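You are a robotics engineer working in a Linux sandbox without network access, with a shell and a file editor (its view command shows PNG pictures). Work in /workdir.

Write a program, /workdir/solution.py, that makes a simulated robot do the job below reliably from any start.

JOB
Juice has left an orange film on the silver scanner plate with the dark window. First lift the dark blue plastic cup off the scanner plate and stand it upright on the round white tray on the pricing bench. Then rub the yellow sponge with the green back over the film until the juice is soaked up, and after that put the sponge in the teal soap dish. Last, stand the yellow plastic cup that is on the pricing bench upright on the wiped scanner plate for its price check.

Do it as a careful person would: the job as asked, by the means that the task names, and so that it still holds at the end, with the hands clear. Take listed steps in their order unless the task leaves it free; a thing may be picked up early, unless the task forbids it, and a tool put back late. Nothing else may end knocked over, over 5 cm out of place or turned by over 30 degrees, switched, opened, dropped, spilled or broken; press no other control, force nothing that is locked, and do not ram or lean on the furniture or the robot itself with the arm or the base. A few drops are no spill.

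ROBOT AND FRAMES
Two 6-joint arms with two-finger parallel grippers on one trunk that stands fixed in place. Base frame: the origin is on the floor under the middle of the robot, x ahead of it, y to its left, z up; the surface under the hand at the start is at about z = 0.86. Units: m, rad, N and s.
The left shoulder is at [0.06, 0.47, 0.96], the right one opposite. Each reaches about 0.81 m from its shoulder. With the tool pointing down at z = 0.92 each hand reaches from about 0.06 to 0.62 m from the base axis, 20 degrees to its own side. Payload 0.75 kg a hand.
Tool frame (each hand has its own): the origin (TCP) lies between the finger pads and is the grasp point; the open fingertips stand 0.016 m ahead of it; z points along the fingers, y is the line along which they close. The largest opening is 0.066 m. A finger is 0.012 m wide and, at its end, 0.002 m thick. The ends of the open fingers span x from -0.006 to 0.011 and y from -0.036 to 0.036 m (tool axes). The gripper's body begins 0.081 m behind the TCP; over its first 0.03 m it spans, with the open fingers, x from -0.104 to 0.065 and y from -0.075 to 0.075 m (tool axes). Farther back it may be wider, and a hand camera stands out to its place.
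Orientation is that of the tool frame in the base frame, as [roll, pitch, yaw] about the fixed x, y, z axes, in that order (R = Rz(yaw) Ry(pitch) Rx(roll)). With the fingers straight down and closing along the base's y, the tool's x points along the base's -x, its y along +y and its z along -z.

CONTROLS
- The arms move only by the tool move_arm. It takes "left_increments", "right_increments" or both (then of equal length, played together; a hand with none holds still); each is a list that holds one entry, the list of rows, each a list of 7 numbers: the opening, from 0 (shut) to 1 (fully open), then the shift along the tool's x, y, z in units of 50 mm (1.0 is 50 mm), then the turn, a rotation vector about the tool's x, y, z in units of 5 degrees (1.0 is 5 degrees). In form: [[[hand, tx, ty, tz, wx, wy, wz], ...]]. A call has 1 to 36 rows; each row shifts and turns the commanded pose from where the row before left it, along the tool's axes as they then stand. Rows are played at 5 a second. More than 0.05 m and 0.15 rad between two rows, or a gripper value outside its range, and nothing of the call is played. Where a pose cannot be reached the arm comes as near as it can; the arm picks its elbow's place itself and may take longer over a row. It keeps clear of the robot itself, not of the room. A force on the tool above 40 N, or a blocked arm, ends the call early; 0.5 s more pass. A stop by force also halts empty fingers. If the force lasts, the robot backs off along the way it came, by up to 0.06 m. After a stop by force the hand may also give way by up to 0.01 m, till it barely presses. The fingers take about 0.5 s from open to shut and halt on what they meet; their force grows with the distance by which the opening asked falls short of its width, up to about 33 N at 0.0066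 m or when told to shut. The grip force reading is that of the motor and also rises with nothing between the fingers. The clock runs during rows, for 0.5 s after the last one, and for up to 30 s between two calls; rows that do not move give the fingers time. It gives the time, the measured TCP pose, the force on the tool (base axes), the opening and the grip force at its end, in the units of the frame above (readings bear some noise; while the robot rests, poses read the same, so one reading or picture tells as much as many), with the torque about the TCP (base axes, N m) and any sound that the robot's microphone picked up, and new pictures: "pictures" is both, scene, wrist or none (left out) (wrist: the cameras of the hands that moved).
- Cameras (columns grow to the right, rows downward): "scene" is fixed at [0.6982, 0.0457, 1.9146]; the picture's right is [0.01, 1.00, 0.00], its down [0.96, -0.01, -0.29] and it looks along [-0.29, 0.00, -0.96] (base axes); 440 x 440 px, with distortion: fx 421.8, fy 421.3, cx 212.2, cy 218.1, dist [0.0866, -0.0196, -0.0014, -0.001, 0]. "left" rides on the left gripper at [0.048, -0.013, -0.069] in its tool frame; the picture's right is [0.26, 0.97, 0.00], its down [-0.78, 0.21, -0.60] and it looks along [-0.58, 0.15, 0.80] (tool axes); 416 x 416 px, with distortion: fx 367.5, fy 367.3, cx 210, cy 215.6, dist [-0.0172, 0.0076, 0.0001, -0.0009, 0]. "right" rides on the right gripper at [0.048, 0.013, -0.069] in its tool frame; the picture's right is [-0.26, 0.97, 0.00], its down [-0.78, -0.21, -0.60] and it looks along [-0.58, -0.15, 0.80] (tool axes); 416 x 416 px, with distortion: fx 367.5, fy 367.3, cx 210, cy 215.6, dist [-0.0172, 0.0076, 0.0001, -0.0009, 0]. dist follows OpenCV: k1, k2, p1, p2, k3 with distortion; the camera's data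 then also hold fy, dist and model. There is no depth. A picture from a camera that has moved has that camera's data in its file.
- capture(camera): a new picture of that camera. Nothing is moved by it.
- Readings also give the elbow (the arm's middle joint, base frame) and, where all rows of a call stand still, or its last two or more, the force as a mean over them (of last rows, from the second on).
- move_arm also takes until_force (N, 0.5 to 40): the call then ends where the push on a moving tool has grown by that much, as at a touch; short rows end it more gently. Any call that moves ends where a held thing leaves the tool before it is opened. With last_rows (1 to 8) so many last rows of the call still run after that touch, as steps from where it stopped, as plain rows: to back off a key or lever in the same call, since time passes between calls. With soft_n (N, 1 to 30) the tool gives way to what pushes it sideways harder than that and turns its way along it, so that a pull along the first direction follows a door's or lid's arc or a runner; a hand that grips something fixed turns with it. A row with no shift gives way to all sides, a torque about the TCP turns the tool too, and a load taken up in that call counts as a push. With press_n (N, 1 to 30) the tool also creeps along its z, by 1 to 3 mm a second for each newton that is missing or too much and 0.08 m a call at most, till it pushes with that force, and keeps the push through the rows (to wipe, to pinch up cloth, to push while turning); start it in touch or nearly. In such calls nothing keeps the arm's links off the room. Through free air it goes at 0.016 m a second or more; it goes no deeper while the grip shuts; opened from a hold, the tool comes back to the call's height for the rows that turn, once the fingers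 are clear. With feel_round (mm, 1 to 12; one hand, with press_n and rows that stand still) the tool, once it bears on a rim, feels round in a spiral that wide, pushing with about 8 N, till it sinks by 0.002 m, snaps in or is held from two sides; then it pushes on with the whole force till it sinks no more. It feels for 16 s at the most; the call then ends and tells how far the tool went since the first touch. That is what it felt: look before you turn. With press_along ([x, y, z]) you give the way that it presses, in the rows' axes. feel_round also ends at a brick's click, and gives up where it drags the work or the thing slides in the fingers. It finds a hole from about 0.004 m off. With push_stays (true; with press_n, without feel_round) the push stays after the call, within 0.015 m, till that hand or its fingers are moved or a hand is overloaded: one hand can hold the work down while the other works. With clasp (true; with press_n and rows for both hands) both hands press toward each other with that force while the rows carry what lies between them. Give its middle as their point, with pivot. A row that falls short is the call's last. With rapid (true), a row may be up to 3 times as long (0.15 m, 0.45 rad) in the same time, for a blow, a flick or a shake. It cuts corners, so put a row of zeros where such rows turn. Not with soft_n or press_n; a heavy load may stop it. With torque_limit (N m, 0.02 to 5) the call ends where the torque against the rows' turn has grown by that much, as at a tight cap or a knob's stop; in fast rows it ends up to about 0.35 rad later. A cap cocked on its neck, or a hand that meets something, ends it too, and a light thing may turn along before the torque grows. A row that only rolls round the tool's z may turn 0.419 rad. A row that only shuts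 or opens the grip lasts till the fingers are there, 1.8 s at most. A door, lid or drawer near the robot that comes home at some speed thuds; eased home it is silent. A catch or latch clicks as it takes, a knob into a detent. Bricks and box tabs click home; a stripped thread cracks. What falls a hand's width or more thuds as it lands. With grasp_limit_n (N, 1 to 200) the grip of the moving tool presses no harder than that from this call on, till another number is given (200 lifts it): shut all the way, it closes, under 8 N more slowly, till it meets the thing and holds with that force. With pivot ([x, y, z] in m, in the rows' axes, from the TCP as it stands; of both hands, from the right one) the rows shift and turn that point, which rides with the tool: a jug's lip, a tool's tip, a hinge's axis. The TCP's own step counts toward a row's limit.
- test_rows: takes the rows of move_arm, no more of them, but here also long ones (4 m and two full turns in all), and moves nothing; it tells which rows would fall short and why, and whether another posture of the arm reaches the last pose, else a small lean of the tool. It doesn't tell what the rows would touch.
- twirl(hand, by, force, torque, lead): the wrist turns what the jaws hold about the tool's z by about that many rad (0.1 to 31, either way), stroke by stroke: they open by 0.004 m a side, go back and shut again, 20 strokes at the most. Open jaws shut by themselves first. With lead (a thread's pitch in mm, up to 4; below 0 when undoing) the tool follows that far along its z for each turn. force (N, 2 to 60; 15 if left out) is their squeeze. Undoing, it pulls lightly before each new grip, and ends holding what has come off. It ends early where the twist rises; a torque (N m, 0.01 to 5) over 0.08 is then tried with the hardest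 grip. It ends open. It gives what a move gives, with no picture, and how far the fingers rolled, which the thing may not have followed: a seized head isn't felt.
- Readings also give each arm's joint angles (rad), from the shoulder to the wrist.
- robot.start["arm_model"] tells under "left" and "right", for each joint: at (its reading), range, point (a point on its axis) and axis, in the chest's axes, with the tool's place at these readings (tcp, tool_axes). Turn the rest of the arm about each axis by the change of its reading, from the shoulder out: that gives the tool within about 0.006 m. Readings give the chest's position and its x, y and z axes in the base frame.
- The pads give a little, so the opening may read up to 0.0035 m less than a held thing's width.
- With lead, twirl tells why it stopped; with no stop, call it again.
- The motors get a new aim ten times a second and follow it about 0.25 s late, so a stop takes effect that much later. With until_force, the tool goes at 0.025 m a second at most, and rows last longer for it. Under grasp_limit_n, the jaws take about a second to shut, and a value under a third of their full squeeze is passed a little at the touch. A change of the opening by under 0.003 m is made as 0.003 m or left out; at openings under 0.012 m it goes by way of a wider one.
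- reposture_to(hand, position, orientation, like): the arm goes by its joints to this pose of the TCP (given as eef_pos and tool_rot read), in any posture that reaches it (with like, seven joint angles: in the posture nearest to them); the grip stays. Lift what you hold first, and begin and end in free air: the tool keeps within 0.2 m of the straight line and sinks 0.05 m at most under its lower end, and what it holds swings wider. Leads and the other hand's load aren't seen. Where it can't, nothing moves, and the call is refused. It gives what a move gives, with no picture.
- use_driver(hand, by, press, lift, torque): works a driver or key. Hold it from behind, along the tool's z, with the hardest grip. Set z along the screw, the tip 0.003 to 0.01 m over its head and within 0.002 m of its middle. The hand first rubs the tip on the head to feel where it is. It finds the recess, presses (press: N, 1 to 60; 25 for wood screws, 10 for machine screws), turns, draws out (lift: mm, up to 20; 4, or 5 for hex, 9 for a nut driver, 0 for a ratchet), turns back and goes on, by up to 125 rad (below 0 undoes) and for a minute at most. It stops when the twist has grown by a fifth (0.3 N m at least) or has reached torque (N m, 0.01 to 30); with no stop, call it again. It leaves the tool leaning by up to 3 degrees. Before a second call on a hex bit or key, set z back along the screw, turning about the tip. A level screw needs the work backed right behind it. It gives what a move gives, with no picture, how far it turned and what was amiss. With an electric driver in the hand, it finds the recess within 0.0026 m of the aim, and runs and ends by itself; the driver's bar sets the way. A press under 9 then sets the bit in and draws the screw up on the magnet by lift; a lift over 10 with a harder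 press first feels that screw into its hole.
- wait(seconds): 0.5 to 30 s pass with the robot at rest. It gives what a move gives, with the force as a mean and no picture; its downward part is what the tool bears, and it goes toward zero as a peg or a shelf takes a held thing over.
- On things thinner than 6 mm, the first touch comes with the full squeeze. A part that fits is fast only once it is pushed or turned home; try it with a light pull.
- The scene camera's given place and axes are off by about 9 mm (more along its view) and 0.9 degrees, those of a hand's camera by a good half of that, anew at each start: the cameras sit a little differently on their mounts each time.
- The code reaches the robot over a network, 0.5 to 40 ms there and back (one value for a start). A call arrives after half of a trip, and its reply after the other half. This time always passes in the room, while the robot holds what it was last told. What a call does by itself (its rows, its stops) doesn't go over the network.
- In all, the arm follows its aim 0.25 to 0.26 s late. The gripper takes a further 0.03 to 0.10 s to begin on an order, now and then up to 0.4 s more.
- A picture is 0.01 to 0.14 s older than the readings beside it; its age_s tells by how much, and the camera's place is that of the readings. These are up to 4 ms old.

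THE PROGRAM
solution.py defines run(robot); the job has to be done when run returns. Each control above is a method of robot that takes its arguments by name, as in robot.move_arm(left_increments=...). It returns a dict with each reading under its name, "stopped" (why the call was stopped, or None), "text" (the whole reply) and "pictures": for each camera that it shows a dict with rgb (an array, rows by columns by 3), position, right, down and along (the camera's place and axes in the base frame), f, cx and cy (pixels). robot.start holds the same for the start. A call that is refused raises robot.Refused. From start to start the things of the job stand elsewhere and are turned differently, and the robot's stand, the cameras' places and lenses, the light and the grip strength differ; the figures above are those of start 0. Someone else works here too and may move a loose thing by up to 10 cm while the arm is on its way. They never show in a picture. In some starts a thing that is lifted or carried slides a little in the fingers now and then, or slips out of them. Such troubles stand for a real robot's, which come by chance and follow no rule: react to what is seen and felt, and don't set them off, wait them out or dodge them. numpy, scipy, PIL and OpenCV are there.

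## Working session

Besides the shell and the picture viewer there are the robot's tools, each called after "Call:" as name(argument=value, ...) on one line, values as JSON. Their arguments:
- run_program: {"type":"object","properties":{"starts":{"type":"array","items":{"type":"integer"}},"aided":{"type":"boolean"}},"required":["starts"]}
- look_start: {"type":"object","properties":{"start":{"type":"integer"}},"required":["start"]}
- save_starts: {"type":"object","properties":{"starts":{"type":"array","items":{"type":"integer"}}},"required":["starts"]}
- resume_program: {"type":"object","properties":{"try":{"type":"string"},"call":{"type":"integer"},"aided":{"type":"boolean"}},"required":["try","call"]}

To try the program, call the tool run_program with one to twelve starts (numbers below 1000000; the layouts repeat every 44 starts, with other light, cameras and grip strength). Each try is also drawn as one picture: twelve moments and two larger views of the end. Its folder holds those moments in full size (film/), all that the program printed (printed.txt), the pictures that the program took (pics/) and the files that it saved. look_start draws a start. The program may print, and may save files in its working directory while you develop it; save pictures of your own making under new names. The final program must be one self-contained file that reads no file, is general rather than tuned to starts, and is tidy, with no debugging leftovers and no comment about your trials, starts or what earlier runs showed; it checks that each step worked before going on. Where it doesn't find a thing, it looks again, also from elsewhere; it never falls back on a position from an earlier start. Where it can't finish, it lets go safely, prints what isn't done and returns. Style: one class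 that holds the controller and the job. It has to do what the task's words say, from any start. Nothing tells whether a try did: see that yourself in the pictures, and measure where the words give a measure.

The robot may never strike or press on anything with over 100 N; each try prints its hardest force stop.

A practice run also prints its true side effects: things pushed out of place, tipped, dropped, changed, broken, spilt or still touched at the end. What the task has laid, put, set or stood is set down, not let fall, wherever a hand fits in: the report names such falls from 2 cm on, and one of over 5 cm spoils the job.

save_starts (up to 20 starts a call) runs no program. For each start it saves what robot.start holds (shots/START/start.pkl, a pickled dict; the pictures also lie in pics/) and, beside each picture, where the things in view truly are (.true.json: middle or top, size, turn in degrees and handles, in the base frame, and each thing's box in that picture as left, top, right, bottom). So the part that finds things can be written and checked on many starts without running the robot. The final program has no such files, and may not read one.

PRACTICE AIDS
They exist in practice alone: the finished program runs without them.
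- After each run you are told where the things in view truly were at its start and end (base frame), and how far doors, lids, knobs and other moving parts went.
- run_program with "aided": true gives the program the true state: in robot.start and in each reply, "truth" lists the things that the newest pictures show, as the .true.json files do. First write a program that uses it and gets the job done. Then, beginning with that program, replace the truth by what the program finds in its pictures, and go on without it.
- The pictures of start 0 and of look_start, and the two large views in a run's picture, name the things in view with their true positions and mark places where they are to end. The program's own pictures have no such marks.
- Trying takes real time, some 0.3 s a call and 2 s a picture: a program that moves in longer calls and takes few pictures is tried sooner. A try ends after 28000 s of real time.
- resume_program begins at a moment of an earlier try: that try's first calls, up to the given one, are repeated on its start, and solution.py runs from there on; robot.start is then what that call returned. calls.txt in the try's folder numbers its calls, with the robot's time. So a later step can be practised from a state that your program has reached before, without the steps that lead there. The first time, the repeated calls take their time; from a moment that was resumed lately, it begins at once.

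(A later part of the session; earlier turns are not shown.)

View /tmp/m0.png

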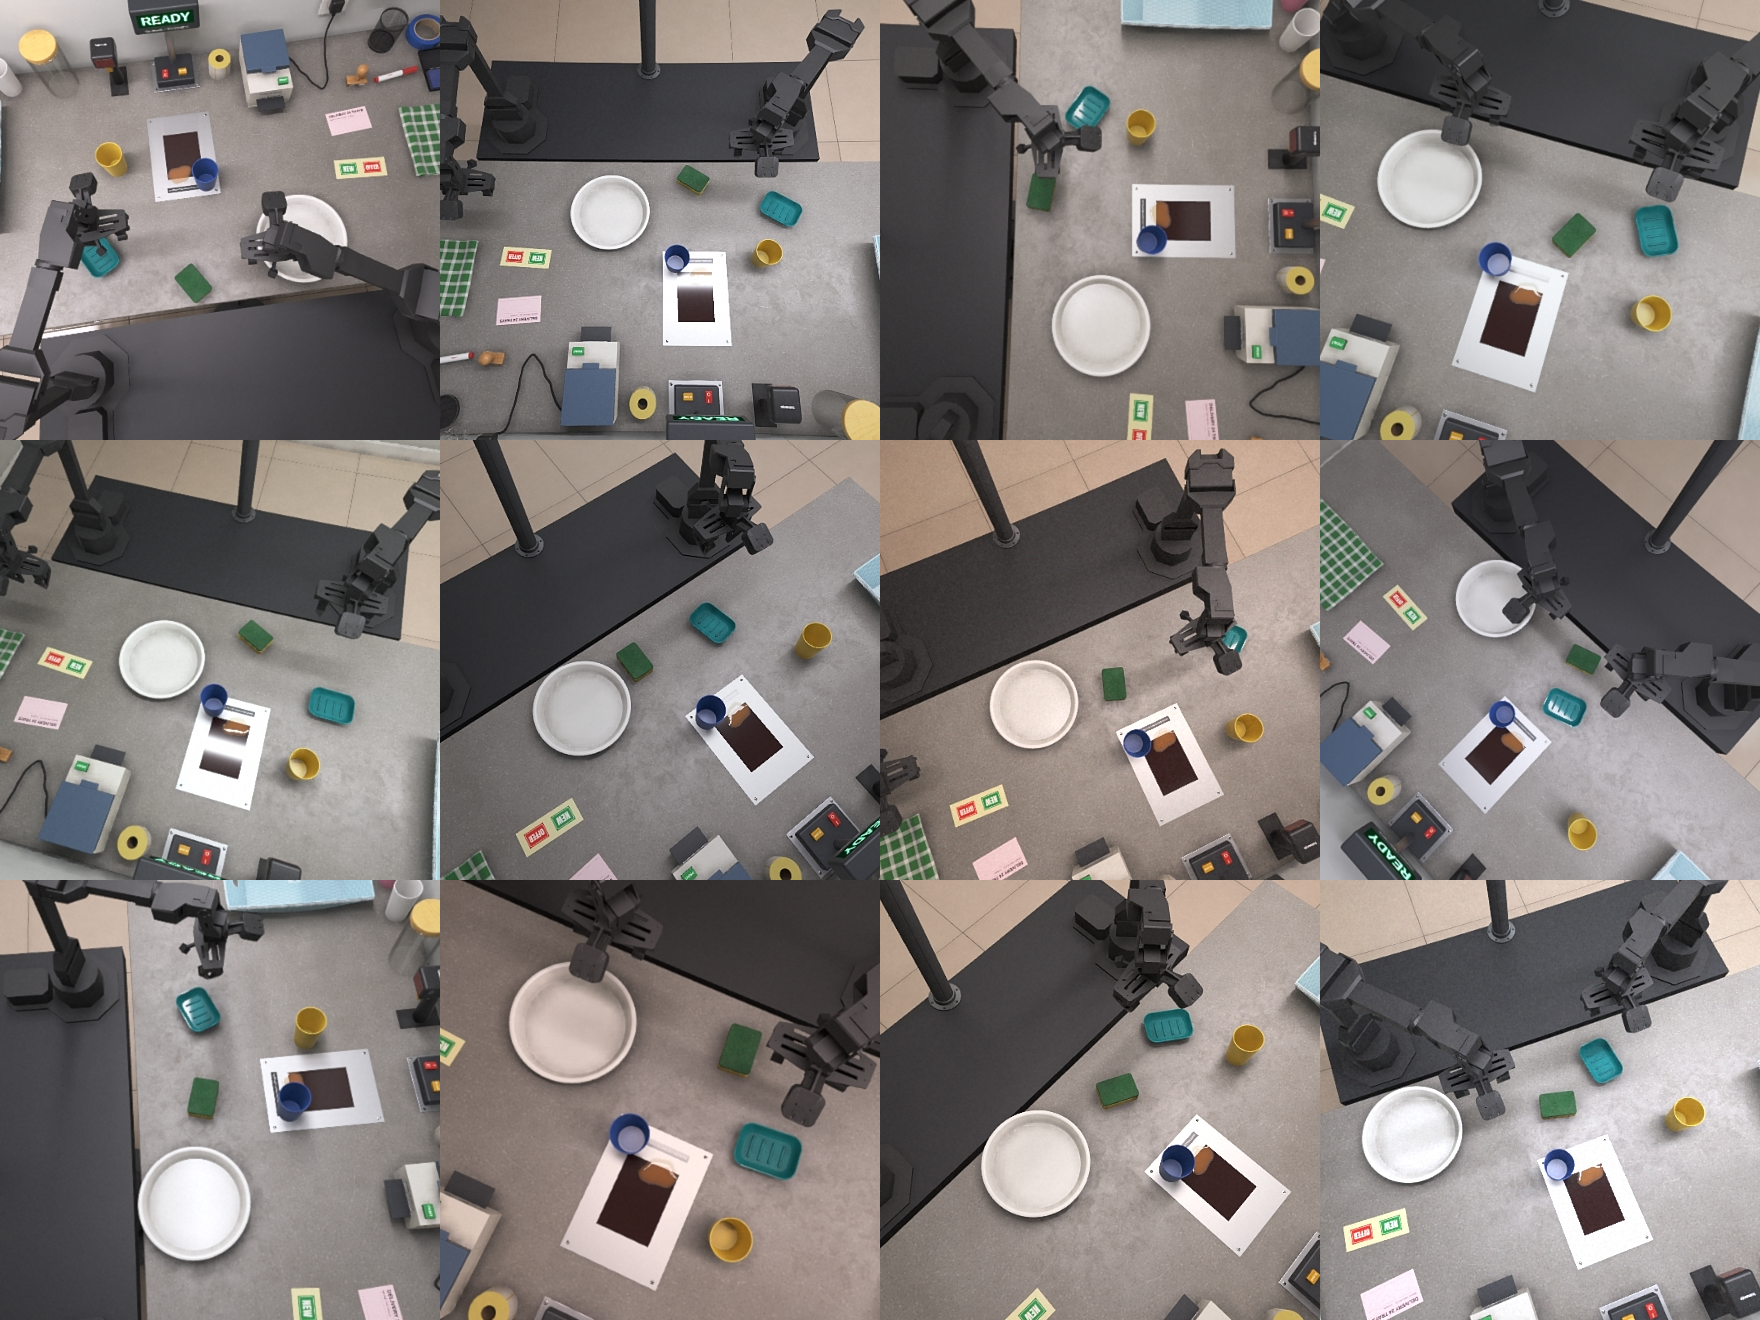

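View /tmp/m1.png

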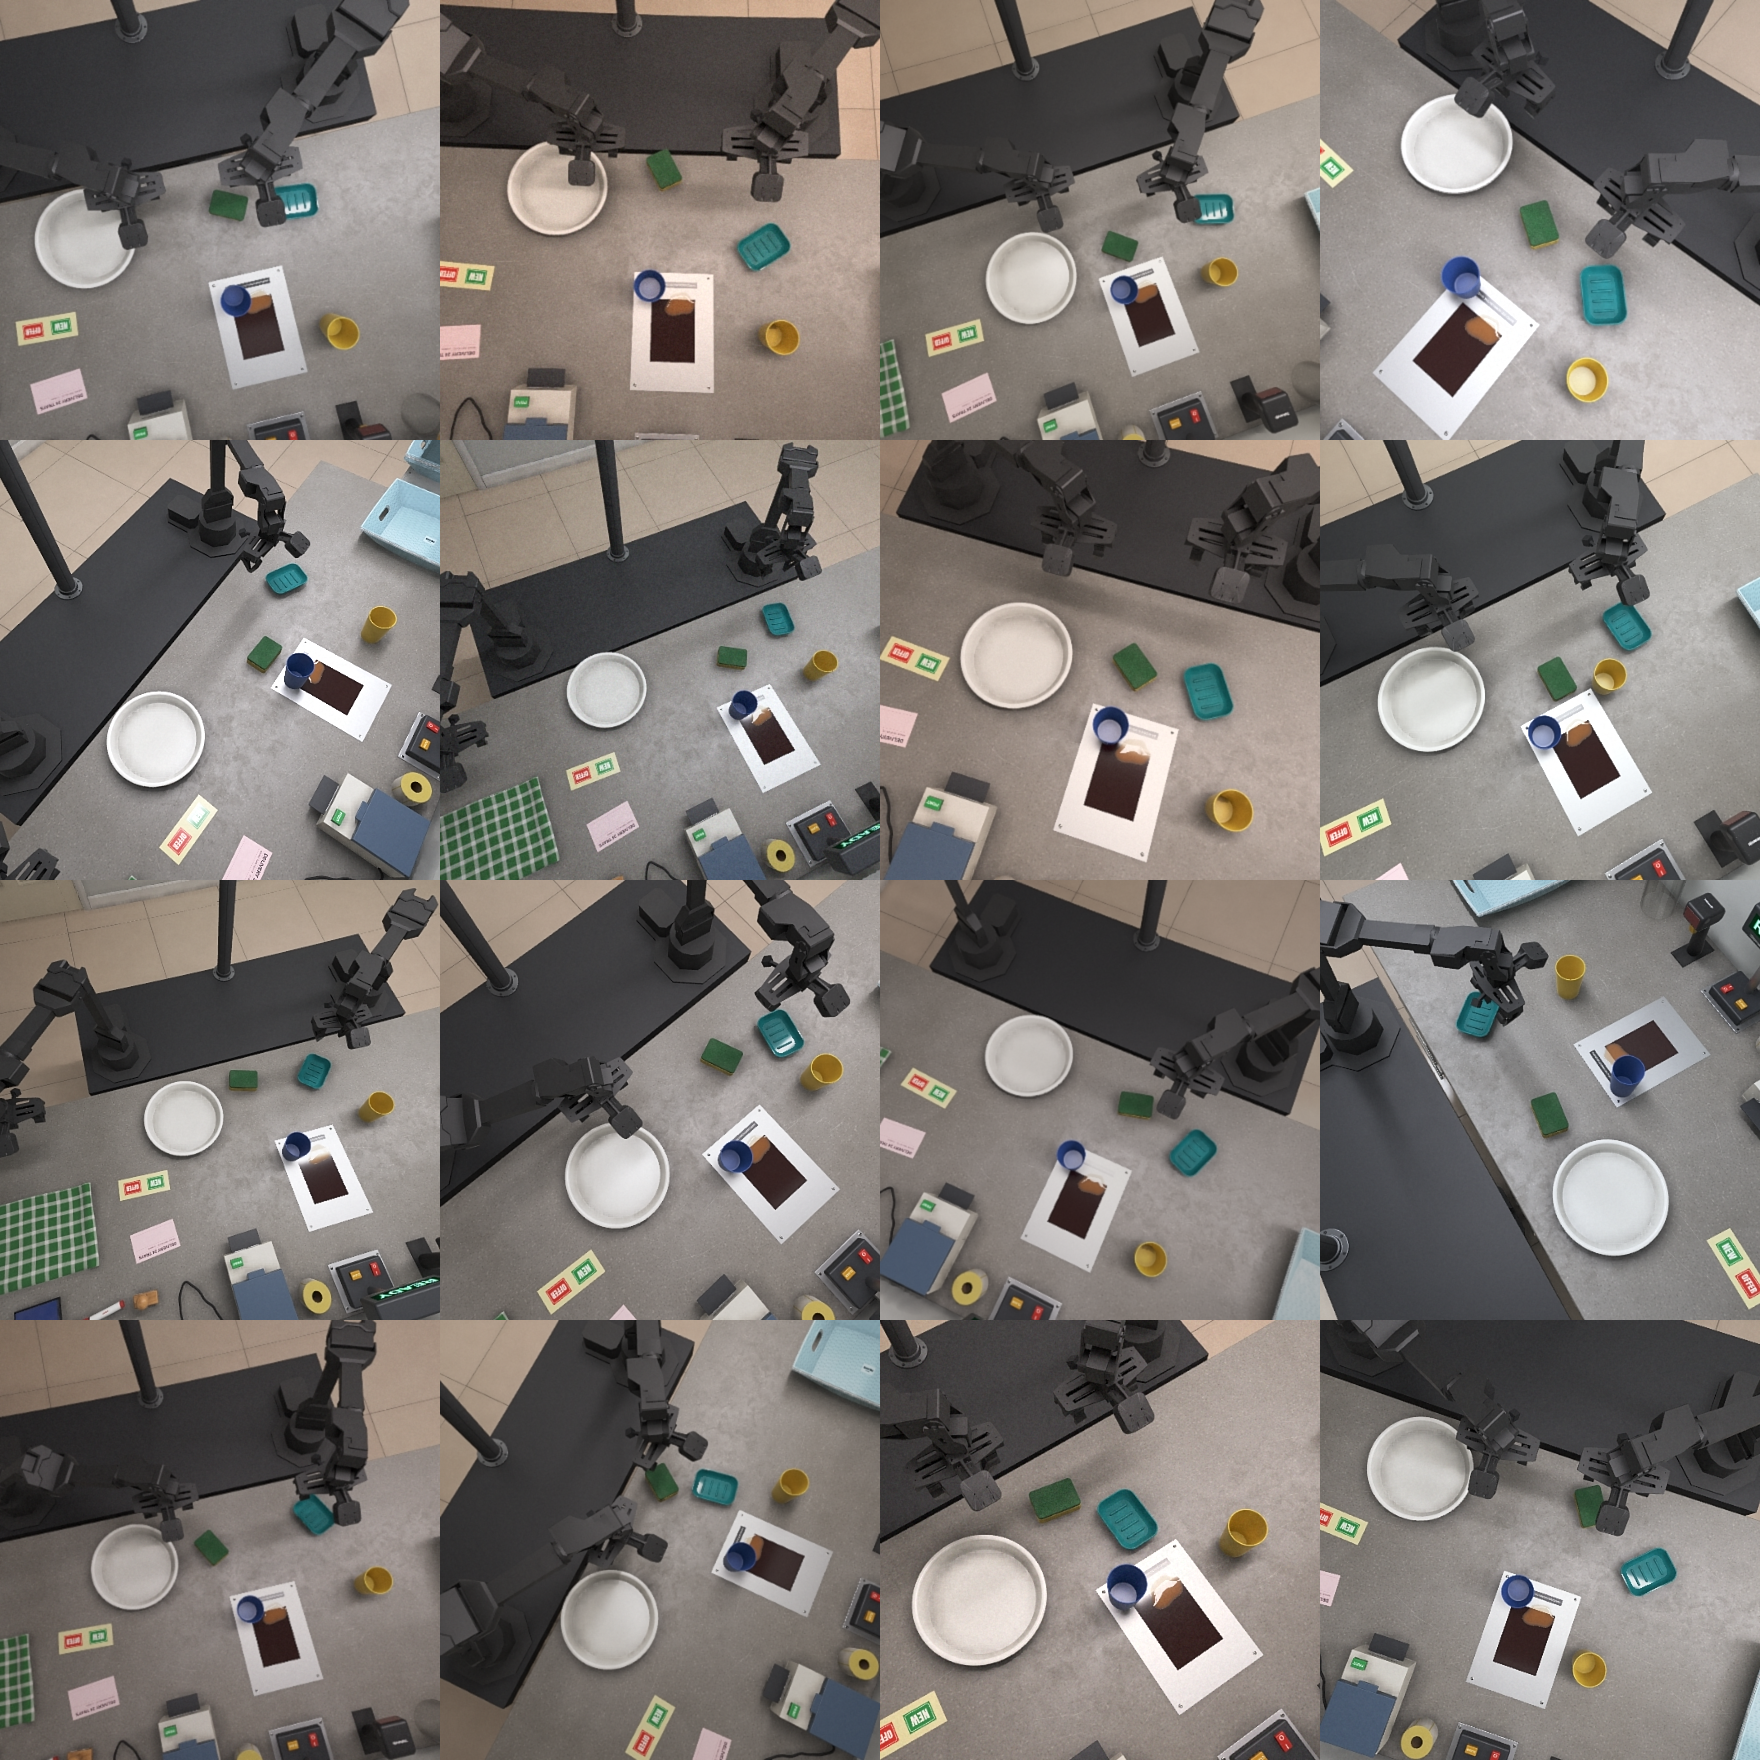

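```bash
mkdir -p /workdir/dev; cd /workdir; cat > dev/base.py <<'E'
import numpy as np, pickle, cv2
from scipy.spatial.transform import Rotation as Rot, Slerp

def toolR(az, tilt):
    """fingers lean by tilt from straight down toward the heading az"""
    c, s = np.cos(az), np.sin(az)
    z = np.array([c*np.sin(tilt), s*np.sin(tilt), -np.cos(tilt)])
    y = np.array([-s, c, 0.])
    return np.column_stack([np.cross(y, z), y, z])
SH={'left':np.array([.06,.47,.96]),'right':np.array([.06,-.47,.96])}
class B:
    def __init__(s, robot):
        s.r=robot; s.st=robot.start; s.log=[('start',robot.start,None)]
        s.cmd={h:s.pose(h) for h in SH}; s.grip={h:1. for h in SH}
        s.truth=robot.start.get('truth')
    def pose(s,h):
        return np.array(s.st[h+'_eef_pos']), Rot.from_euler('xyz',s.st[h+'_tool_rot']).as_matrix()
    def rows(s,h,way,grip,step,turn=.12):
        p,R=s.cmd[h]; out=[]
        for q,Q in way:
            q=np.array(q,float)
            w=Rot.from_matrix(R.T@Q).as_rotvec()
            n=max(1,int(np.ceil(max(np.linalg.norm(q-p)/step,np.linalg.norm(w)/turn))))
            d=(q-p)/n; dR=Rot.from_rotvec(w/n).as_matrix()
            for i in range(n):
                out.append([grip,*(R.T@d/.05),*(np.degrees(w/n)/5)]); R=R@dR
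            p=q
        s.cmd[h]=(p,R)
        return [[float(x) for x in r] for r in out]
    def move(s,h,p=None,R=None,grip=None,step=.03,tag='',still=0,way=None,**kw):
        if grip is not None: s.grip[h]=grip
        if way is None: way=[(s.cmd[h][0] if p is None else p, s.cmd[h][1] if R is None else R)]
        rows=s.rows(h,way,s.grip[h],step)+[[s.grip[h],0,0,0,0,0,0]]*still
        pics=kw.pop('pictures','none')
        while rows:
            s.st=s.r.move_arm(**{h+'_increments':[rows[:36]]},pictures=pics if len(rows)<=36 else 'none',**kw); rows=rows[36:]
            if s.st['stopped']: break
        s.note(h,tag)
        return s.st
    def note(s,h,tag):
        if s.st.get('truth'): s.truth=s.st['truth']
        p,R=s.pose(h)
        s.log.append((tag,s.st,(h,s.cmd[h])))
        print(tag,h[0],'t=%.1f'%s.st['clock'],'p',p,'err',np.round((p-s.cmd[h][0])*1e3,1),'rot',np.round(np.degrees(Rot.from_matrix(s.cmd[h][1].T@R).as_rotvec()),1),'F',s.st[h+'_ft_force'],'w',s.st[h+'_gripper_width'],s.st[h+'_finger_force'],s.st['stopped'] or '')
    def things(s):
        t=s.truth
        return t['things'] if isinstance(t,dict) else t
    def save(s):
        pickle.dump(s.log,open('log.pkl','wb'))
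E
cat > dev/e1.py <<'E'
def run(robot):
    b=B(robot); h='left'; D=np.radians
    print(robot.start['truth'])
    try:
        b.move(h,still=2,tag='zero'); b.move(h,still=2,tag='zero'); b.move(h,still=2,tag='zero')
        print(b.st['text']); print(b.st.keys())
        b.move('right',[.25,-.45,1.1],tag='park')
        az=D(-30)
        b.move(h,[.45,.27,1.1],toolR(az,0),tag='v0',pictures='both')
        print(b.st['truth'])
        b.move(h,still=4,tag='zero')
        for g in (.5,0,1): b.move(h,grip=g,still=2,tag='g%s'%g,pictures='wrist')
        for d in ([.002,0,0],[.002,0,0],[.002,0,0],[-.002,0,0],[-.002,0,0],[-.002,0,0],[-.002,0,0],[0,.002,0],[0,.002,0],[0,.002,0],[0,.002,0],[0,.002,0],[0,-.002,0],[0,-.002,0],[0,-.002,0],[0,-.002,0],[0,-.002,0],[0,0,.003],[0,0,.003],[0,0,.003],[0,0,.003],[0,0,.003]):
            b.move(h,b.cmd[h][0]+d,tag='small%s'%d,pictures='wrist')
        b.move(h,[.48,.25,1.05],toolR(az,D(10)),tag='v1',pictures='wrist')
        b.move(h,[.42,.29,1.03],toolR(az,D(20)),tag='v2',pictures='wrist')
        b.move(h,[.42,.29,.98],toolR(az,D(35)),tag='v3',pictures='wrist')
        b.move(h,[.45,.15,1.05],toolR(0,D(10)),tag='v4',pictures='wrist')
        b.move(h,[.55,.35,1.07],toolR(D(-60),D(5)),tag='v5',pictures='wrist')
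        b.move(h,[.45,.05,1.05],toolR(D(20),D(10)),tag='v6',pictures='both')
        b.move(h,[.30,.35,1.05],toolR(az,D(25)),tag='v7',pictures='wrist')
        print(robot.test_rows(left_increments=[[[1,-10,0,0,0,0,0],[1,-4,0,0,0,0,0]]]))
    finally: b.save()
E
cat dev/base.py dev/e1.py > solution.py
```

```text
(no output)
```

Call:
run_program(starts=[0], aided=true)

```text
start 0: the program ran to its end; ended at 44 s after 39 calls; force stops 0; side effects: none; picture: runs/003_start0/film.png
truly, at the start (base frame, m): plastic cup middle [0.564, 0.103, 0.912], turned -119.0 degrees; round tray middle [0.331, -0.19, 0.876], turned -7.0 degrees; sponge middle [0.283, 0.178, 0.876]; soap dish middle [0.316, 0.335, 0.872], turned -158.0 degrees; plastic cup middle [0.583, 0.353, 0.91], turned 96.0 degrees; scanner plate top [0.66, 0.15, 0.862], turned -90.0 degrees
truly, at the end (base frame, m): plastic cup middle [0.564, 0.103, 0.912], turned -119.0 degrees; round tray middle [0.331, -0.19, 0.876], turned -7.0 degrees; sponge middle [0.283, 0.178, 0.876]; soap dish middle [0.316, 0.335, 0.872], turned -158.0 degrees; plastic cup middle [0.583, 0.353, 0.91], turned 96.0 degrees; scanner plate top [0.66, 0.15, 0.862], turned -90.0 degrees; promotion sticker middle [0.538, -0.415, 0.861], turned -94.0 degrees; backing card middle [0.54, -0.38, 0.86], turned -94.0 degrees; promotion sticker middle [0.542, -0.345, 0.861], turned -94.0 degrees
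truly, parts that move: price checker switch turns from -12 (shut) to 12 (open) degrees: 12 at the start, 12 to 12 on the way, 12 at the end
712 1.1147] err [-1.   1.2 -0.3] rot [-0.  -0.1 -0. ] F [-21.4, 11.8, -15.4] w 0.0658 0.2 
v1 l t=31.5 p [0.4837 0.2493 1.042 ] err [ 3.7 -0.7 -8. ] rot [ 0.2  1.4 -0. ] F [16.5, -8.9, 6.8] w 0.0658 0.1 
v2 l t=32.6 p [0.4237 0.2878 1.0229] err [ 3.7 -2.2 -7.1] rot [0.3 1.5 0.2] F [15.2, -7.8, 3.9] w 0.0658 0.1 
v3 l t=33.7 p [0.4224 0.2877 0.9743] err [ 2.4 -2.3 -5.7] rot [ 0.4  1.5 -0.1] F [13.9, -9.0, 0.2] w 0.0658 0.0 
v4 l t=35.4 p [0.4483 0.1524 1.05  ] err [-1.7  2.4  0. ] rot [ 0.1 -0.4  0.3] F [-16.7, 14.9, -10.4] w 0.0658 0.0 
v5 l t=37.9 p [0.5492 0.3494 1.068 ] err [-0.8 -0.6 -2. ] rot [ 0.3  0.1 -0.2] F [-25.7, 4.4, -12.2] w 0.0658 0.1 
v6 l t=40.7 p [0.467  0.0993 1.0547] err [17.  49.3  4.7] rot [ 1.9  0.7 13.2] F [-3.3, 4.3, 2.0] w 0.0658 0.1 
v7 l t=43.9 p [0.3889 0.4243 1.0516] err [88.9 74.3  1.6] rot [ 6.3  1.1 11.5] F [15.2, -0.7, 3.3] w 0.0658 0.0 
{'stopped': None, 'text': 'left hand would fall short: row 1, 2 (row 1: the arm is stretched; short by 0.237 m and 0.0 rad; no clear posture reaches the last pose from here)', 'left hand would fall short': 'row 1, 2 (row 1: the arm is stretched; short by 0.237 m and 0.0 rad; no clear posture reaches the last pose from here)', 'truth': [{'name': 'plastic cup', 'centre': [0.564, 0.103, 0.912], 'size': [0.074, 0.072, 0.1], 'yaw': -119.0, 'tilt': 0, 'foot_top_z': [0.862, 0.962]}, {'name': 'round tray', 'centre': [0.331, -0.19, 0.876], 'size': [0.254, 0.254, 0.032], 'yaw': -7.0, 'tilt': 0, 'foot_top_z': [0.86, 0.892]}, {'name': 'sponge', 'centre': [0.283, 0.178, 0.876], 'corners': [[0.318, 0.219, 0.863], [0.259, 0.226, 0.877], [0.248, 0.137, 0.889], [0.307, 0.13, 0.863]],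 'top_z': 0.892}, {'name': 'soap dish', 'centre': [0.316, 0.335, 0.872], 'size': [0.125, 0.09, 0.024], 'yaw': -158.0, 'tilt': 0, 'foot_top_z': [0.86, 0.884]}, {'name': 'plastic cup', 'centre': [0.583, 0.353, 0.91], 'size': [0.074, 0.072, 0.1], 'yaw': 96.0, 'tilt': 0, 'foot_top_z': [0.86, 0.96]}, {'name': 'scanner plate', 'top': [0.66, 0.15, 0.862], 'size': [0.2, 0.28], 'yaw': -90.0}, {'name': 'promotion sticker', 'centre': [0.538, -0.415, 0.861], 'size': [0.05, 0.036, 0.0], 'yaw': -94.0, 'tilt': 0, 'foot_top_z': [0.861, 0.861]}, {'name': 'backing card', 'centre': [0.54, -0.38, 0.86], 'size': [0.15, 0.06, 0.001], 'yaw': -94.0, 'tilt': 0, 'foot_top_z': [0.86, 0.861]}, {'name': 'promotion sticker', 'centre': [0.542, -0.345, 0.861], 'size': [0.05, 0.036, 0.0], 'yaw': -94.0, 'tilt': 0, 'foot_top_z': [0.861, 0.861]}], 'pictures': {}}
```

```bash
cd /workdir; ls runs/003_start0 runs/003_start0/pics | head -30; cut -c1-260 runs/003_start0/printed.txt | grep -v '^\[{' | grep -v "^right_\|^chest"; cat runs/003_start0/calls.txt | tail -5 | cut -c1-300
```

```text
runs/003_start0:
calls.txt
film
film.png
log.pkl
pics
printed.txt
solution.py

runs/003_start0/pics:
000_left.json
000_left.png
000_right.json
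000_right.png
000_scene.json
000_scene.png
006_left.json
006_left.png
006_scene.json
006_scene.png
008_left.json
008_left.png
009_left.json
009_left.png
010_left.json
010_left.png
012_left.json
012_left.png
013_left.json
013_left.png
zero l t=1.1 p [0.3042 0.287  1.1715] err [-0.1  0.1  0.1] rot [0. 0. 0.] F [-4.4, 2.7, -7.6] w 0.066 0.0 
zero l t=2.2 p [0.3042 0.287  1.1716] err [-0.1  0.1  0.2] rot [0. 0. 0.] F [-3.9, 2.0, -7.2] w 0.066 0.0 
zero l t=3.4 p [0.3042 0.287  1.1717] err [-0.1  0.1  0.3] rot [0. 0. 0.] F [-3.0, 2.5, -5.8] w 0.066 0.1 
clock: 3.4
left_eef_pos: [0.3042, 0.287, 1.1717]
left_tool_rot: [3.136, -0.007, -3.141]
left_ft_force: [-3.0, 2.5, -5.8]
left_mean force: [-3.94, 2.37, -5.8]
left_ft_torque: [-0.13, -0.31, 0.06]
left_gripper_width: 0.066
left_finger_force: 0.1
left_joint angles: [0.642, -0.108, 0.0, 1.316, 0.002, 1.943, 0.641]
left_elbow: [0.081, 0.4539, 1.2651]
left joints allow a turn about the tool's z of: [3.665, -2.269]
dict_keys(['stopped', 'text', 'clock', 'left_eef_pos', 'left_tool_rot', 'left_ft_force', 'left_mean force', 'left_ft_torque', 'left_gripper_width', 'left_finger_force', 'left_joint angles', 'left_elbow', 'right_eef_pos', 'right_tool_rot', 'right_ft_force', 'ri
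park r t=6.9 p [ 0.2523 -0.4503  1.0981] err [ 2.3 -0.3 -1.9] rot [-1.   0.2 -0.1] F [10.2, 1.3, 5.1] w 0.066 0.0 
v0 l t=8.6 p [0.4444 0.2694 1.1028] err [-5.6 -0.6  2.8] rot [-0.   0.5 -0. ] F [-19.4, 10.0, -11.1] w 0.066 0.0 
zero l t=10.1 p [0.4462 0.2689 1.1027] err [-3.8 -1.1  2.7] rot [ 0.   0.3 -0. ] F [-13.7, 6.3, -6.8] w 0.066 0.0 
g0.5 l t=11.4 p [0.4464 0.2688 1.1028] err [-3.6 -1.2  2.8] rot [ 0.   0.2 -0. ] F [-9.8, 4.9, -4.5] w 0.0329 0.1 
g0 l t=12.8 p [0.4467 0.2687 1.1028] err [-3.3 -1.3  2.8] rot [ 0.   0.2 -0. ] F [-11.1, 5.1, -4.7] w 0.0 26.1 
g1 l t=14.3 p [0.4471 0.2687 1.103 ] err [-2.9 -1.3  3. ] rot [-0.   0.1 -0. ] F [-12.0, 4.9, -4.9] w 0.0658 0.0 
small[0.002, 0, 0] l t=15.0 p [0.449  0.2694 1.1022] err [-3.  -0.6  2.2] rot [-0.   0.1 -0. ] F [-18.8, 9.7, -12.5] w 0.0658 0.0 
small[0.002, 0, 0] l t=15.8 p [0.4509 0.269  1.1011] err [-3.1 -1.   1.1] rot [-0.   0.1 -0. ] F [-20.0, 10.5, -13.1] w 0.0658 0.1 
small[0.002, 0, 0] l t=16.5 p [0.453  0.2695 1.1008] err [-3.  -0.5  0.8] rot [-0.  0. -0.] F [-20.6, 9.8, -13.6] w 0.0658 0.1 
small[-0.002, 0, 0] l t=17.2 p [0.4531 0.2695 1.1009] err [-0.9 -0.5  0.9] rot [-0.  0. -0.] F [-3.3, 1.2, -0.1] w 0.0658 0.1 
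small[-0.002, 0, 0] l t=17.9 p [0.453  0.2698 1.0995] err [ 1.  -0.2 -0.5] rot [-0.   0.2 -0. ] F [11.1, -5.4, 10.8] w 0.0658 0.2 
small[-0.002, 0, 0] l t=18.6 p [0.4521 0.2695 1.0959] err [ 2.1 -0.5 -4.1] rot [ 0.   0.6 -0. ] F [17.2, -6.7, 10.3] w 0.0658 0.1 
small[-0.002, 0, 0] l t=19.4 p [0.4515 0.2696 1.0937] err [ 3.5 -0.4 -6.3] rot [ 0.   0.9 -0. ] F [17.9, -9.8, 10.8] w 0.0658 0.1 
small[0, 0.002, 0] l t=20.1 p [0.451  0.2692 1.0903] err [ 3.  -2.8 -9.7] rot [ 0.1  1.3 -0. ] F [19.6, -11.2, 10.1] w 0.0658 0.0 
small[0, 0.002, 0] l t=20.8 p [0.4514 0.2705 1.0902] err [ 3.4 -3.5 -9.8] rot [ 0.1  1.3 -0. ] F [21.4, -10.9, 10.9] w 0.0658 0.1 
small[0, 0.002, 0] l t=21.5 p [0.4512 0.2726 1.0883] err [  3.2  -3.4 -11.7] rot [ 0.1  1.6 -0. ] F [23.6, -12.1, 12.4] w 0.0658 0.0 
small[0, 0.002, 0] l t=22.3 p [0.4512 0.2745 1.0886] err [  3.2  -3.5 -11.4] rot [ 0.1  1.6 -0. ] F [22.7, -12.6, 11.7] w 0.0658 0.1 
small[0, 0.002, 0] l t=23.1 p [0.4509 0.2768 1.0879] err [  2.9  -3.2 -12.1] rot [ 0.1  1.6 -0. ] F [21.3, -10.7, 10.0] w 0.0658 0.1 
small[0, -0.002, 0] l t=23.8 p [0.4508 0.2768 1.0881] err [  2.8  -1.2 -11.9] rot [ 0.1  1.6 -0. ] F [0.1, 0.8, -4.7] w 0.0658 0.1 
small[0, -0.002, 0] l t=24.5 p [0.4505 0.2759 1.0884] err [  2.5  -0.1 -11.6] rot [ 0.1  1.5 -0. ] F [-3.8, 2.5, -8.9] w 0.0658 0.0 
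small[0, -0.002, 0] l t=25.3 p [0.4499 0.2742 1.0895] err [  1.9   0.2 -10.5] rot [ 0.1  1.4 -0. ] F [-8.0, 5.9, -10.9] w 0.0658 0.0 
small[0, -0.002, 0] l t=26.0 p [0.4495 0.2718 1.0932] err [ 1.5 -0.2 -6.8] rot [ 0.1  0.9 -0. ] F [-11.5, 5.8, -12.1] w 0.0658 0.0 
small[0, -0.002, 0] l t=26.7 p [0.4493 0.2707 1.0935] err [ 1.3  0.7 -6.5] rot [-0.   0.9 -0. ] F [-6.2, 2.9, -7.0] w 0.0658 0.0 
small[0, 0, 0.003] l t=27.4 p [0.4488 0.2704 1.0981] err [ 0.8  0.4 -4.9] rot [-0.   0.6 -0. ] F [-13.4, 7.2, -12.7] w 0.0658 0.1 
small[0, 0, 0.003] l t=28.2 p [0.448  0.2707 1.102 ] err [ 0.   0.7 -4. ] rot [-0.   0.5 -0. ] F [-15.0, 8.0, -12.1] w 0.0658 0.1 
small[0, 0, 0.003] l t=28.9 p [0.4482 0.2709 1.1082] err [ 0.2  0.9 -0.8] rot [-0.  0. -0.] F [-18.3, 11.3, -13.9] w 0.0658 0.1 
small[0, 0, 0.003] l t=29.6 p [0.4475 0.2711 1.1097] err [-0.5  1.1 -2.3] rot [-0.   0.1 -0. ] F [-19.0, 9.8, -14.2] w 0.0658 0.0 
small[0, 0, 0.003] l t=30.3 p [0.447  0.2712 1.1147] err [-1.   1.2 -0.3] rot [-0.  -0.1 -0. ] F [-21.4, 11.8, -15.4] w 0.0658 0.2 
v1 l t=31.5 p [0.4837 0.2493 1.042 ] err [ 3.7 -0.7 -8. ] rot [ 0.2  1.4 -0. ] F [16.5, -8.9, 6.8] w 0.0658 0.1 
v2 l t=32.6 p [0.4237 0.2878 1.0229] err [ 3.7 -2.2 -7.1] rot [0.3 1.5 0.2] F [15.2, -7.8, 3.9] w 0.0658 0.1 
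v3 l t=33.7 p [0.4224 0.2877 0.9743] err [ 2.4 -2.3 -5.7] rot [ 0.4  1.5 -0.1] F [13.9, -9.0, 0.2] w 0.0658 0.0 
v4 l t=35.4 p [0.4483 0.1524 1.05  ] err [-1.7  2.4  0. ] rot [ 0.1 -0.4  0.3] F [-16.7, 14.9, -10.4] w 0.0658 0.0 
v5 l t=37.9 p [0.5492 0.3494 1.068 ] err [-0.8 -0.6 -2. ] rot [ 0.3  0.1 -0.2] F [-25.7, 4.4, -12.2] w 0.0658 0.1 
v6 l t=40.7 p [0.467  0.0993 1.0547] err [17.  49.3  4.7] rot [ 1.9  0.7 13.2] F [-3.3, 4.3, 2.0] w 0.0658 0.1 
v7 l t=43.9 p [0.3889 0.4243 1.0516] err [88.9 74.3  1.6] rot [ 6.3  1.1 11.5] F [15.2, -0.7, 3.3] w 0.0658 0.0 
{'stopped': None, 'text': 'left hand would fall short: row 1, 2 (row 1: the arm is stretched; short by 0.237 m and 0.0 rad; no clear posture reaches the last pose from here)', 'left hand would fall short': 'row 1, 2 (row 1: the arm is stretched; short by 0.237
35 35.4 s move_arm
36 37.9 s move_arm
37 40.7 s move_arm
38 43.9 s move_arm
39 43.9 s test_rows
```

```bash
cd /workdir; cat > dev/mont.py <<'E'
import sys
from PIL import Image, ImageDraw
out=sys.argv[1]; cols=int(sys.argv[2]); sz=int(sys.argv[3]); fs=sys.argv[4:]
im=Image.new('RGB',(sz*cols,sz*((len(fs)+cols-1)//cols)))
for i,f in enumerate(fs):
    a=Image.open(f).convert('RGB').resize((sz,sz),Image.LANCZOS); ImageDraw.Draw(a).text((3,3),f.replace('runs/','').replace('/pics',''),fill=(255,0,255))
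    im.paste(a,(sz*(i%cols),sz*(i//cols)))
im.save(out)
E
P=runs/003_start0/pics; ls $P/*.png | tr '\n' ' ' | sed "s#$P/##g"; python3 dev/mont.py /tmp/m.png 4 416 $P/006_left.png $P/008_left.png $P/009_left.png $P/033_left.png $P/034_left.png $P/035_left.png $P/037_left.png $P/006_scene.png
```

```text
000_left.png 000_right.png 000_scene.png 006_left.png 006_scene.png 008_left.png 009_left.png 010_left.png 012_left.png 013_left.png 014_left.png 015_left.png 016_left.png 017_left.png 018_left.png 020_left.png 021_left.png 022_left.png 023_left.png 024_left.png 025_left.png 026_left.png 028_left.png 029_left.png 030_left.png 031_left.png 032_left.png 033_left.png 034_left.png 036_left.png 037_left.png 038_left.png 039_left.png 040_left.png 042_left.png 043_left.png 043_scene.png 044_left.png Traceback (most recent call last):
  File "/workdir/dev/mont.py", line 6, in <module>
    a=Image.open(f).convert('RGB').resize((sz,sz),Image.LANCZOS); ImageDraw.Draw(a).text((3,3),f.replace('runs/','').replace('/pics',''),fill=(255,0,255))
      ~~~~~~~~~~^^^
    fp = builtins.open(filename, "rb")
FileNotFoundError: [Errno 2] No such file or directory: 'runs/003_start0/pics/035_left.png'
```

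View /tmp/m.png

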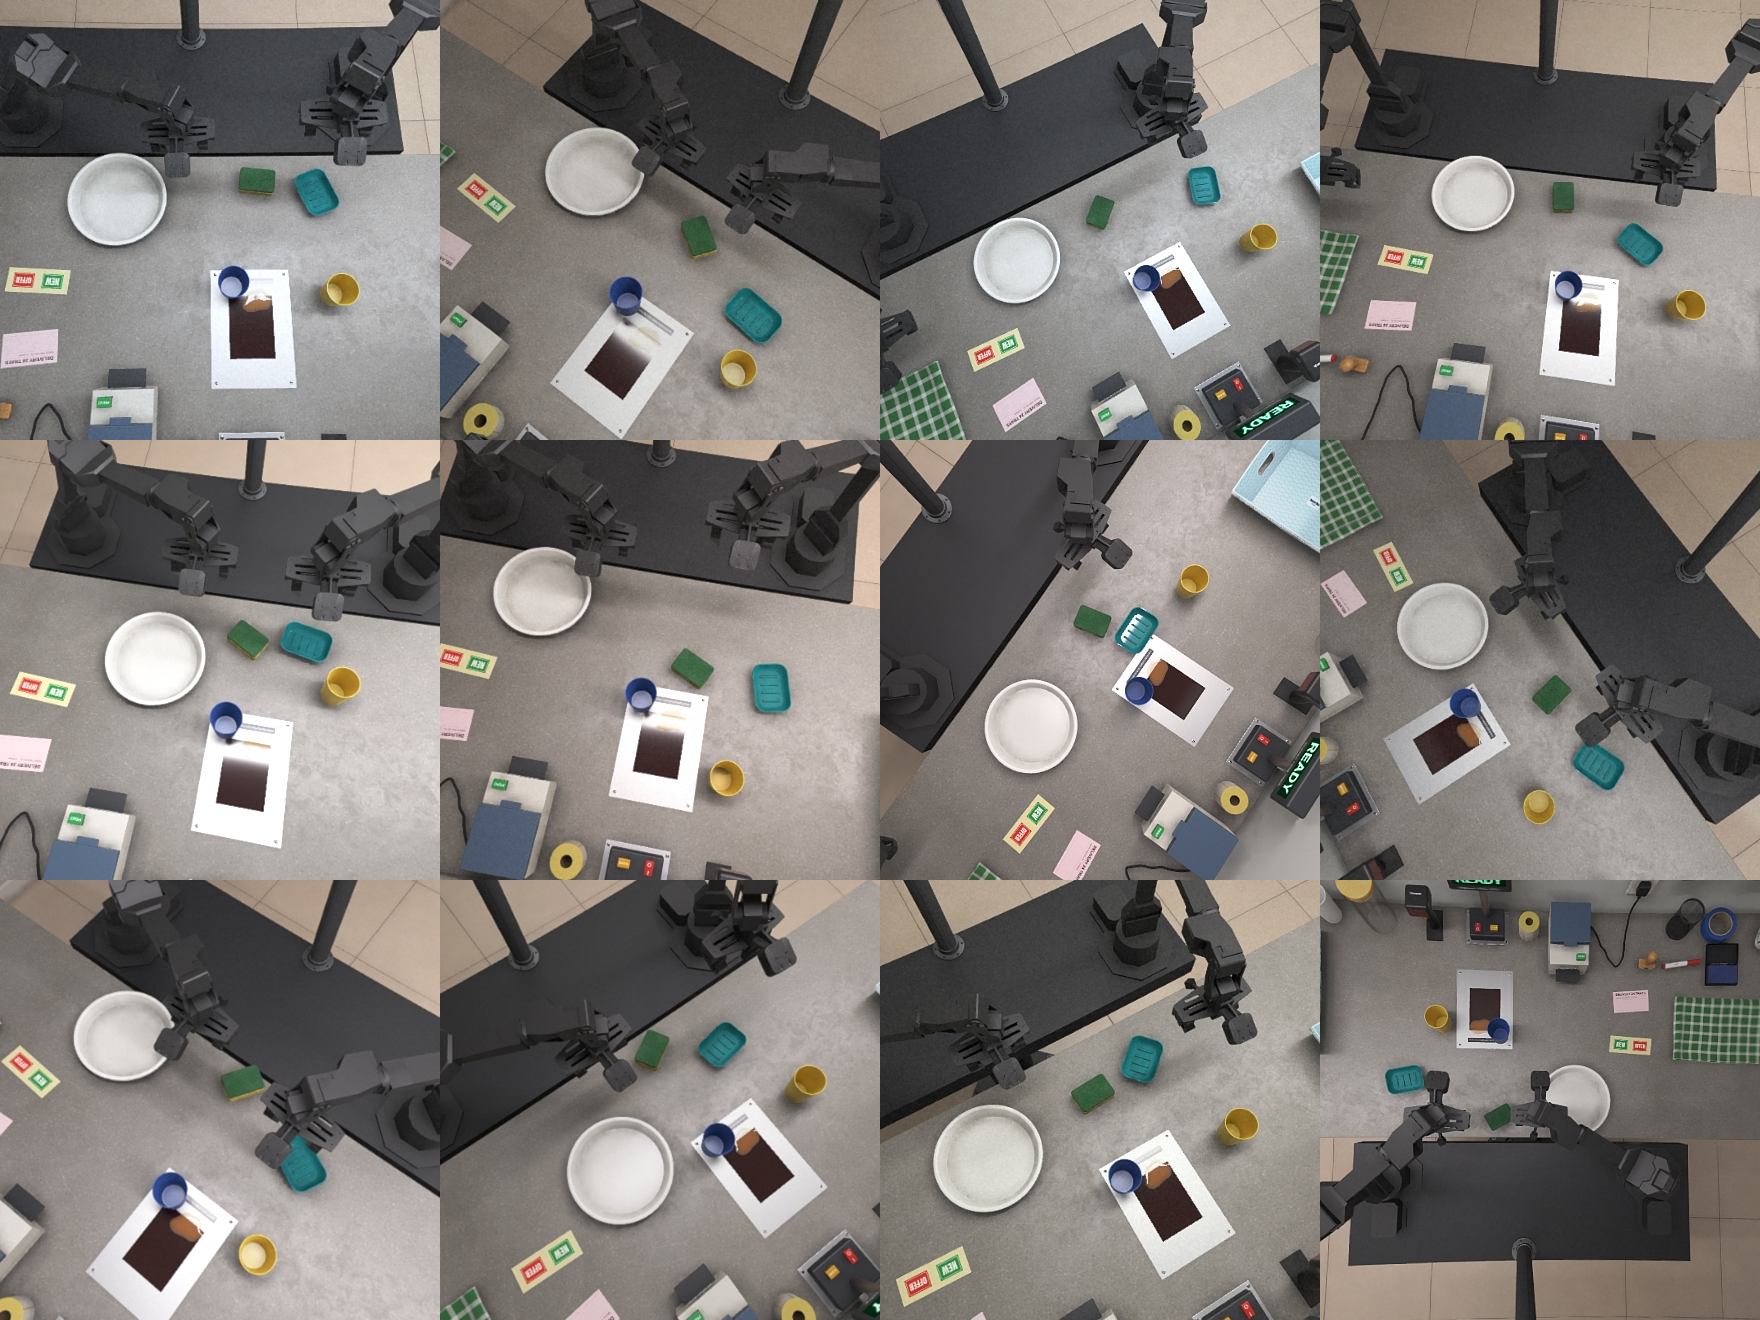

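View /workdir/runs/003_start0/film.png

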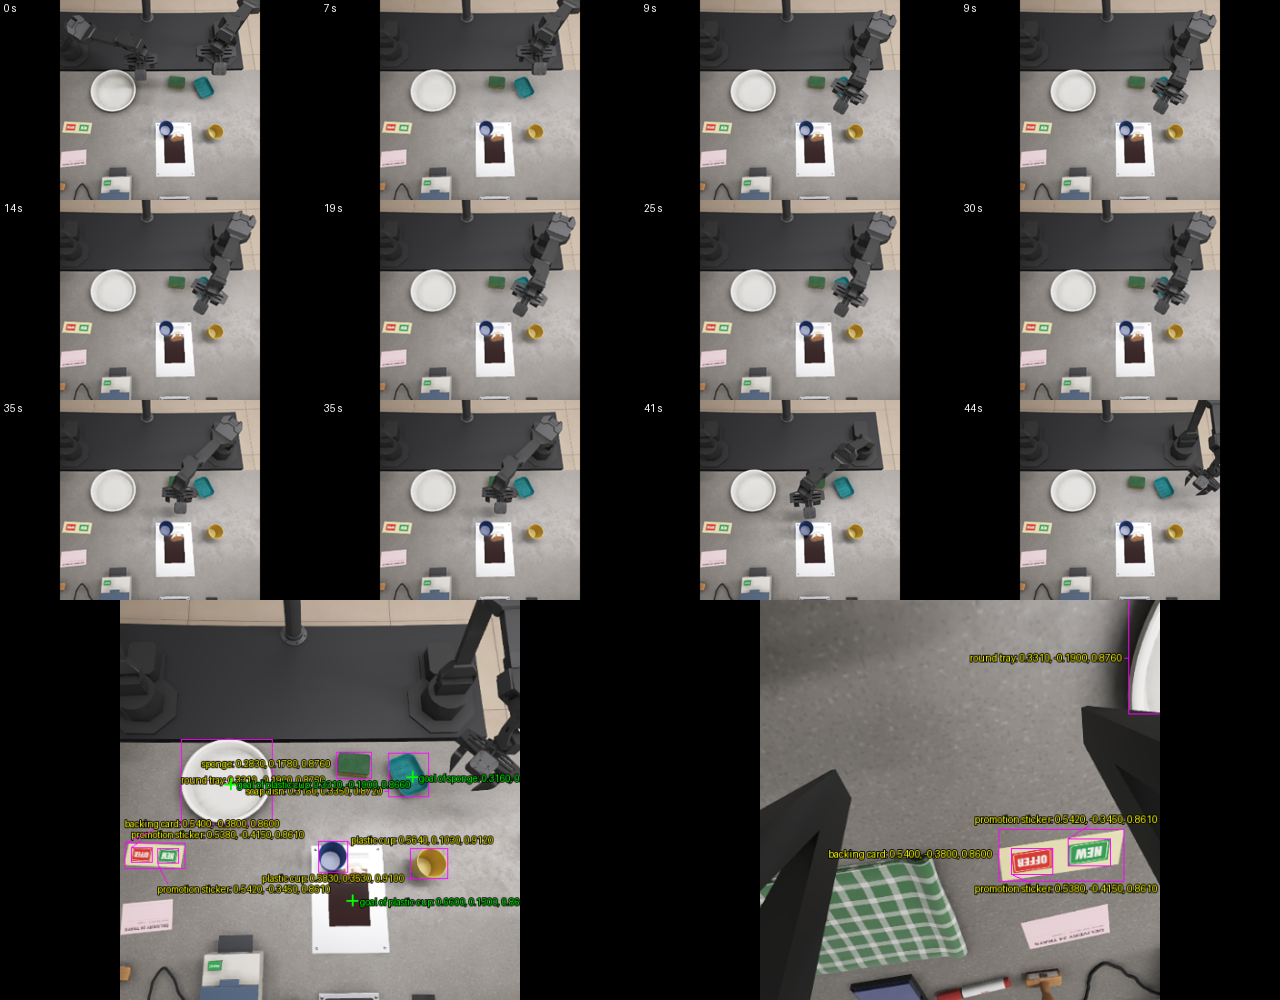

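```bash
cd /workdir; rm /tmp/m.png; P=runs/003_start0/pics; python3 dev/mont.py /tmp/m.png 4 416 $P/006_left.png $P/008_left.png $P/009_left.png $P/037_left.png $P/038_left.png $P/039_left.png $P/040_left.png $P/042_left.png
```

```text
(no output)
```

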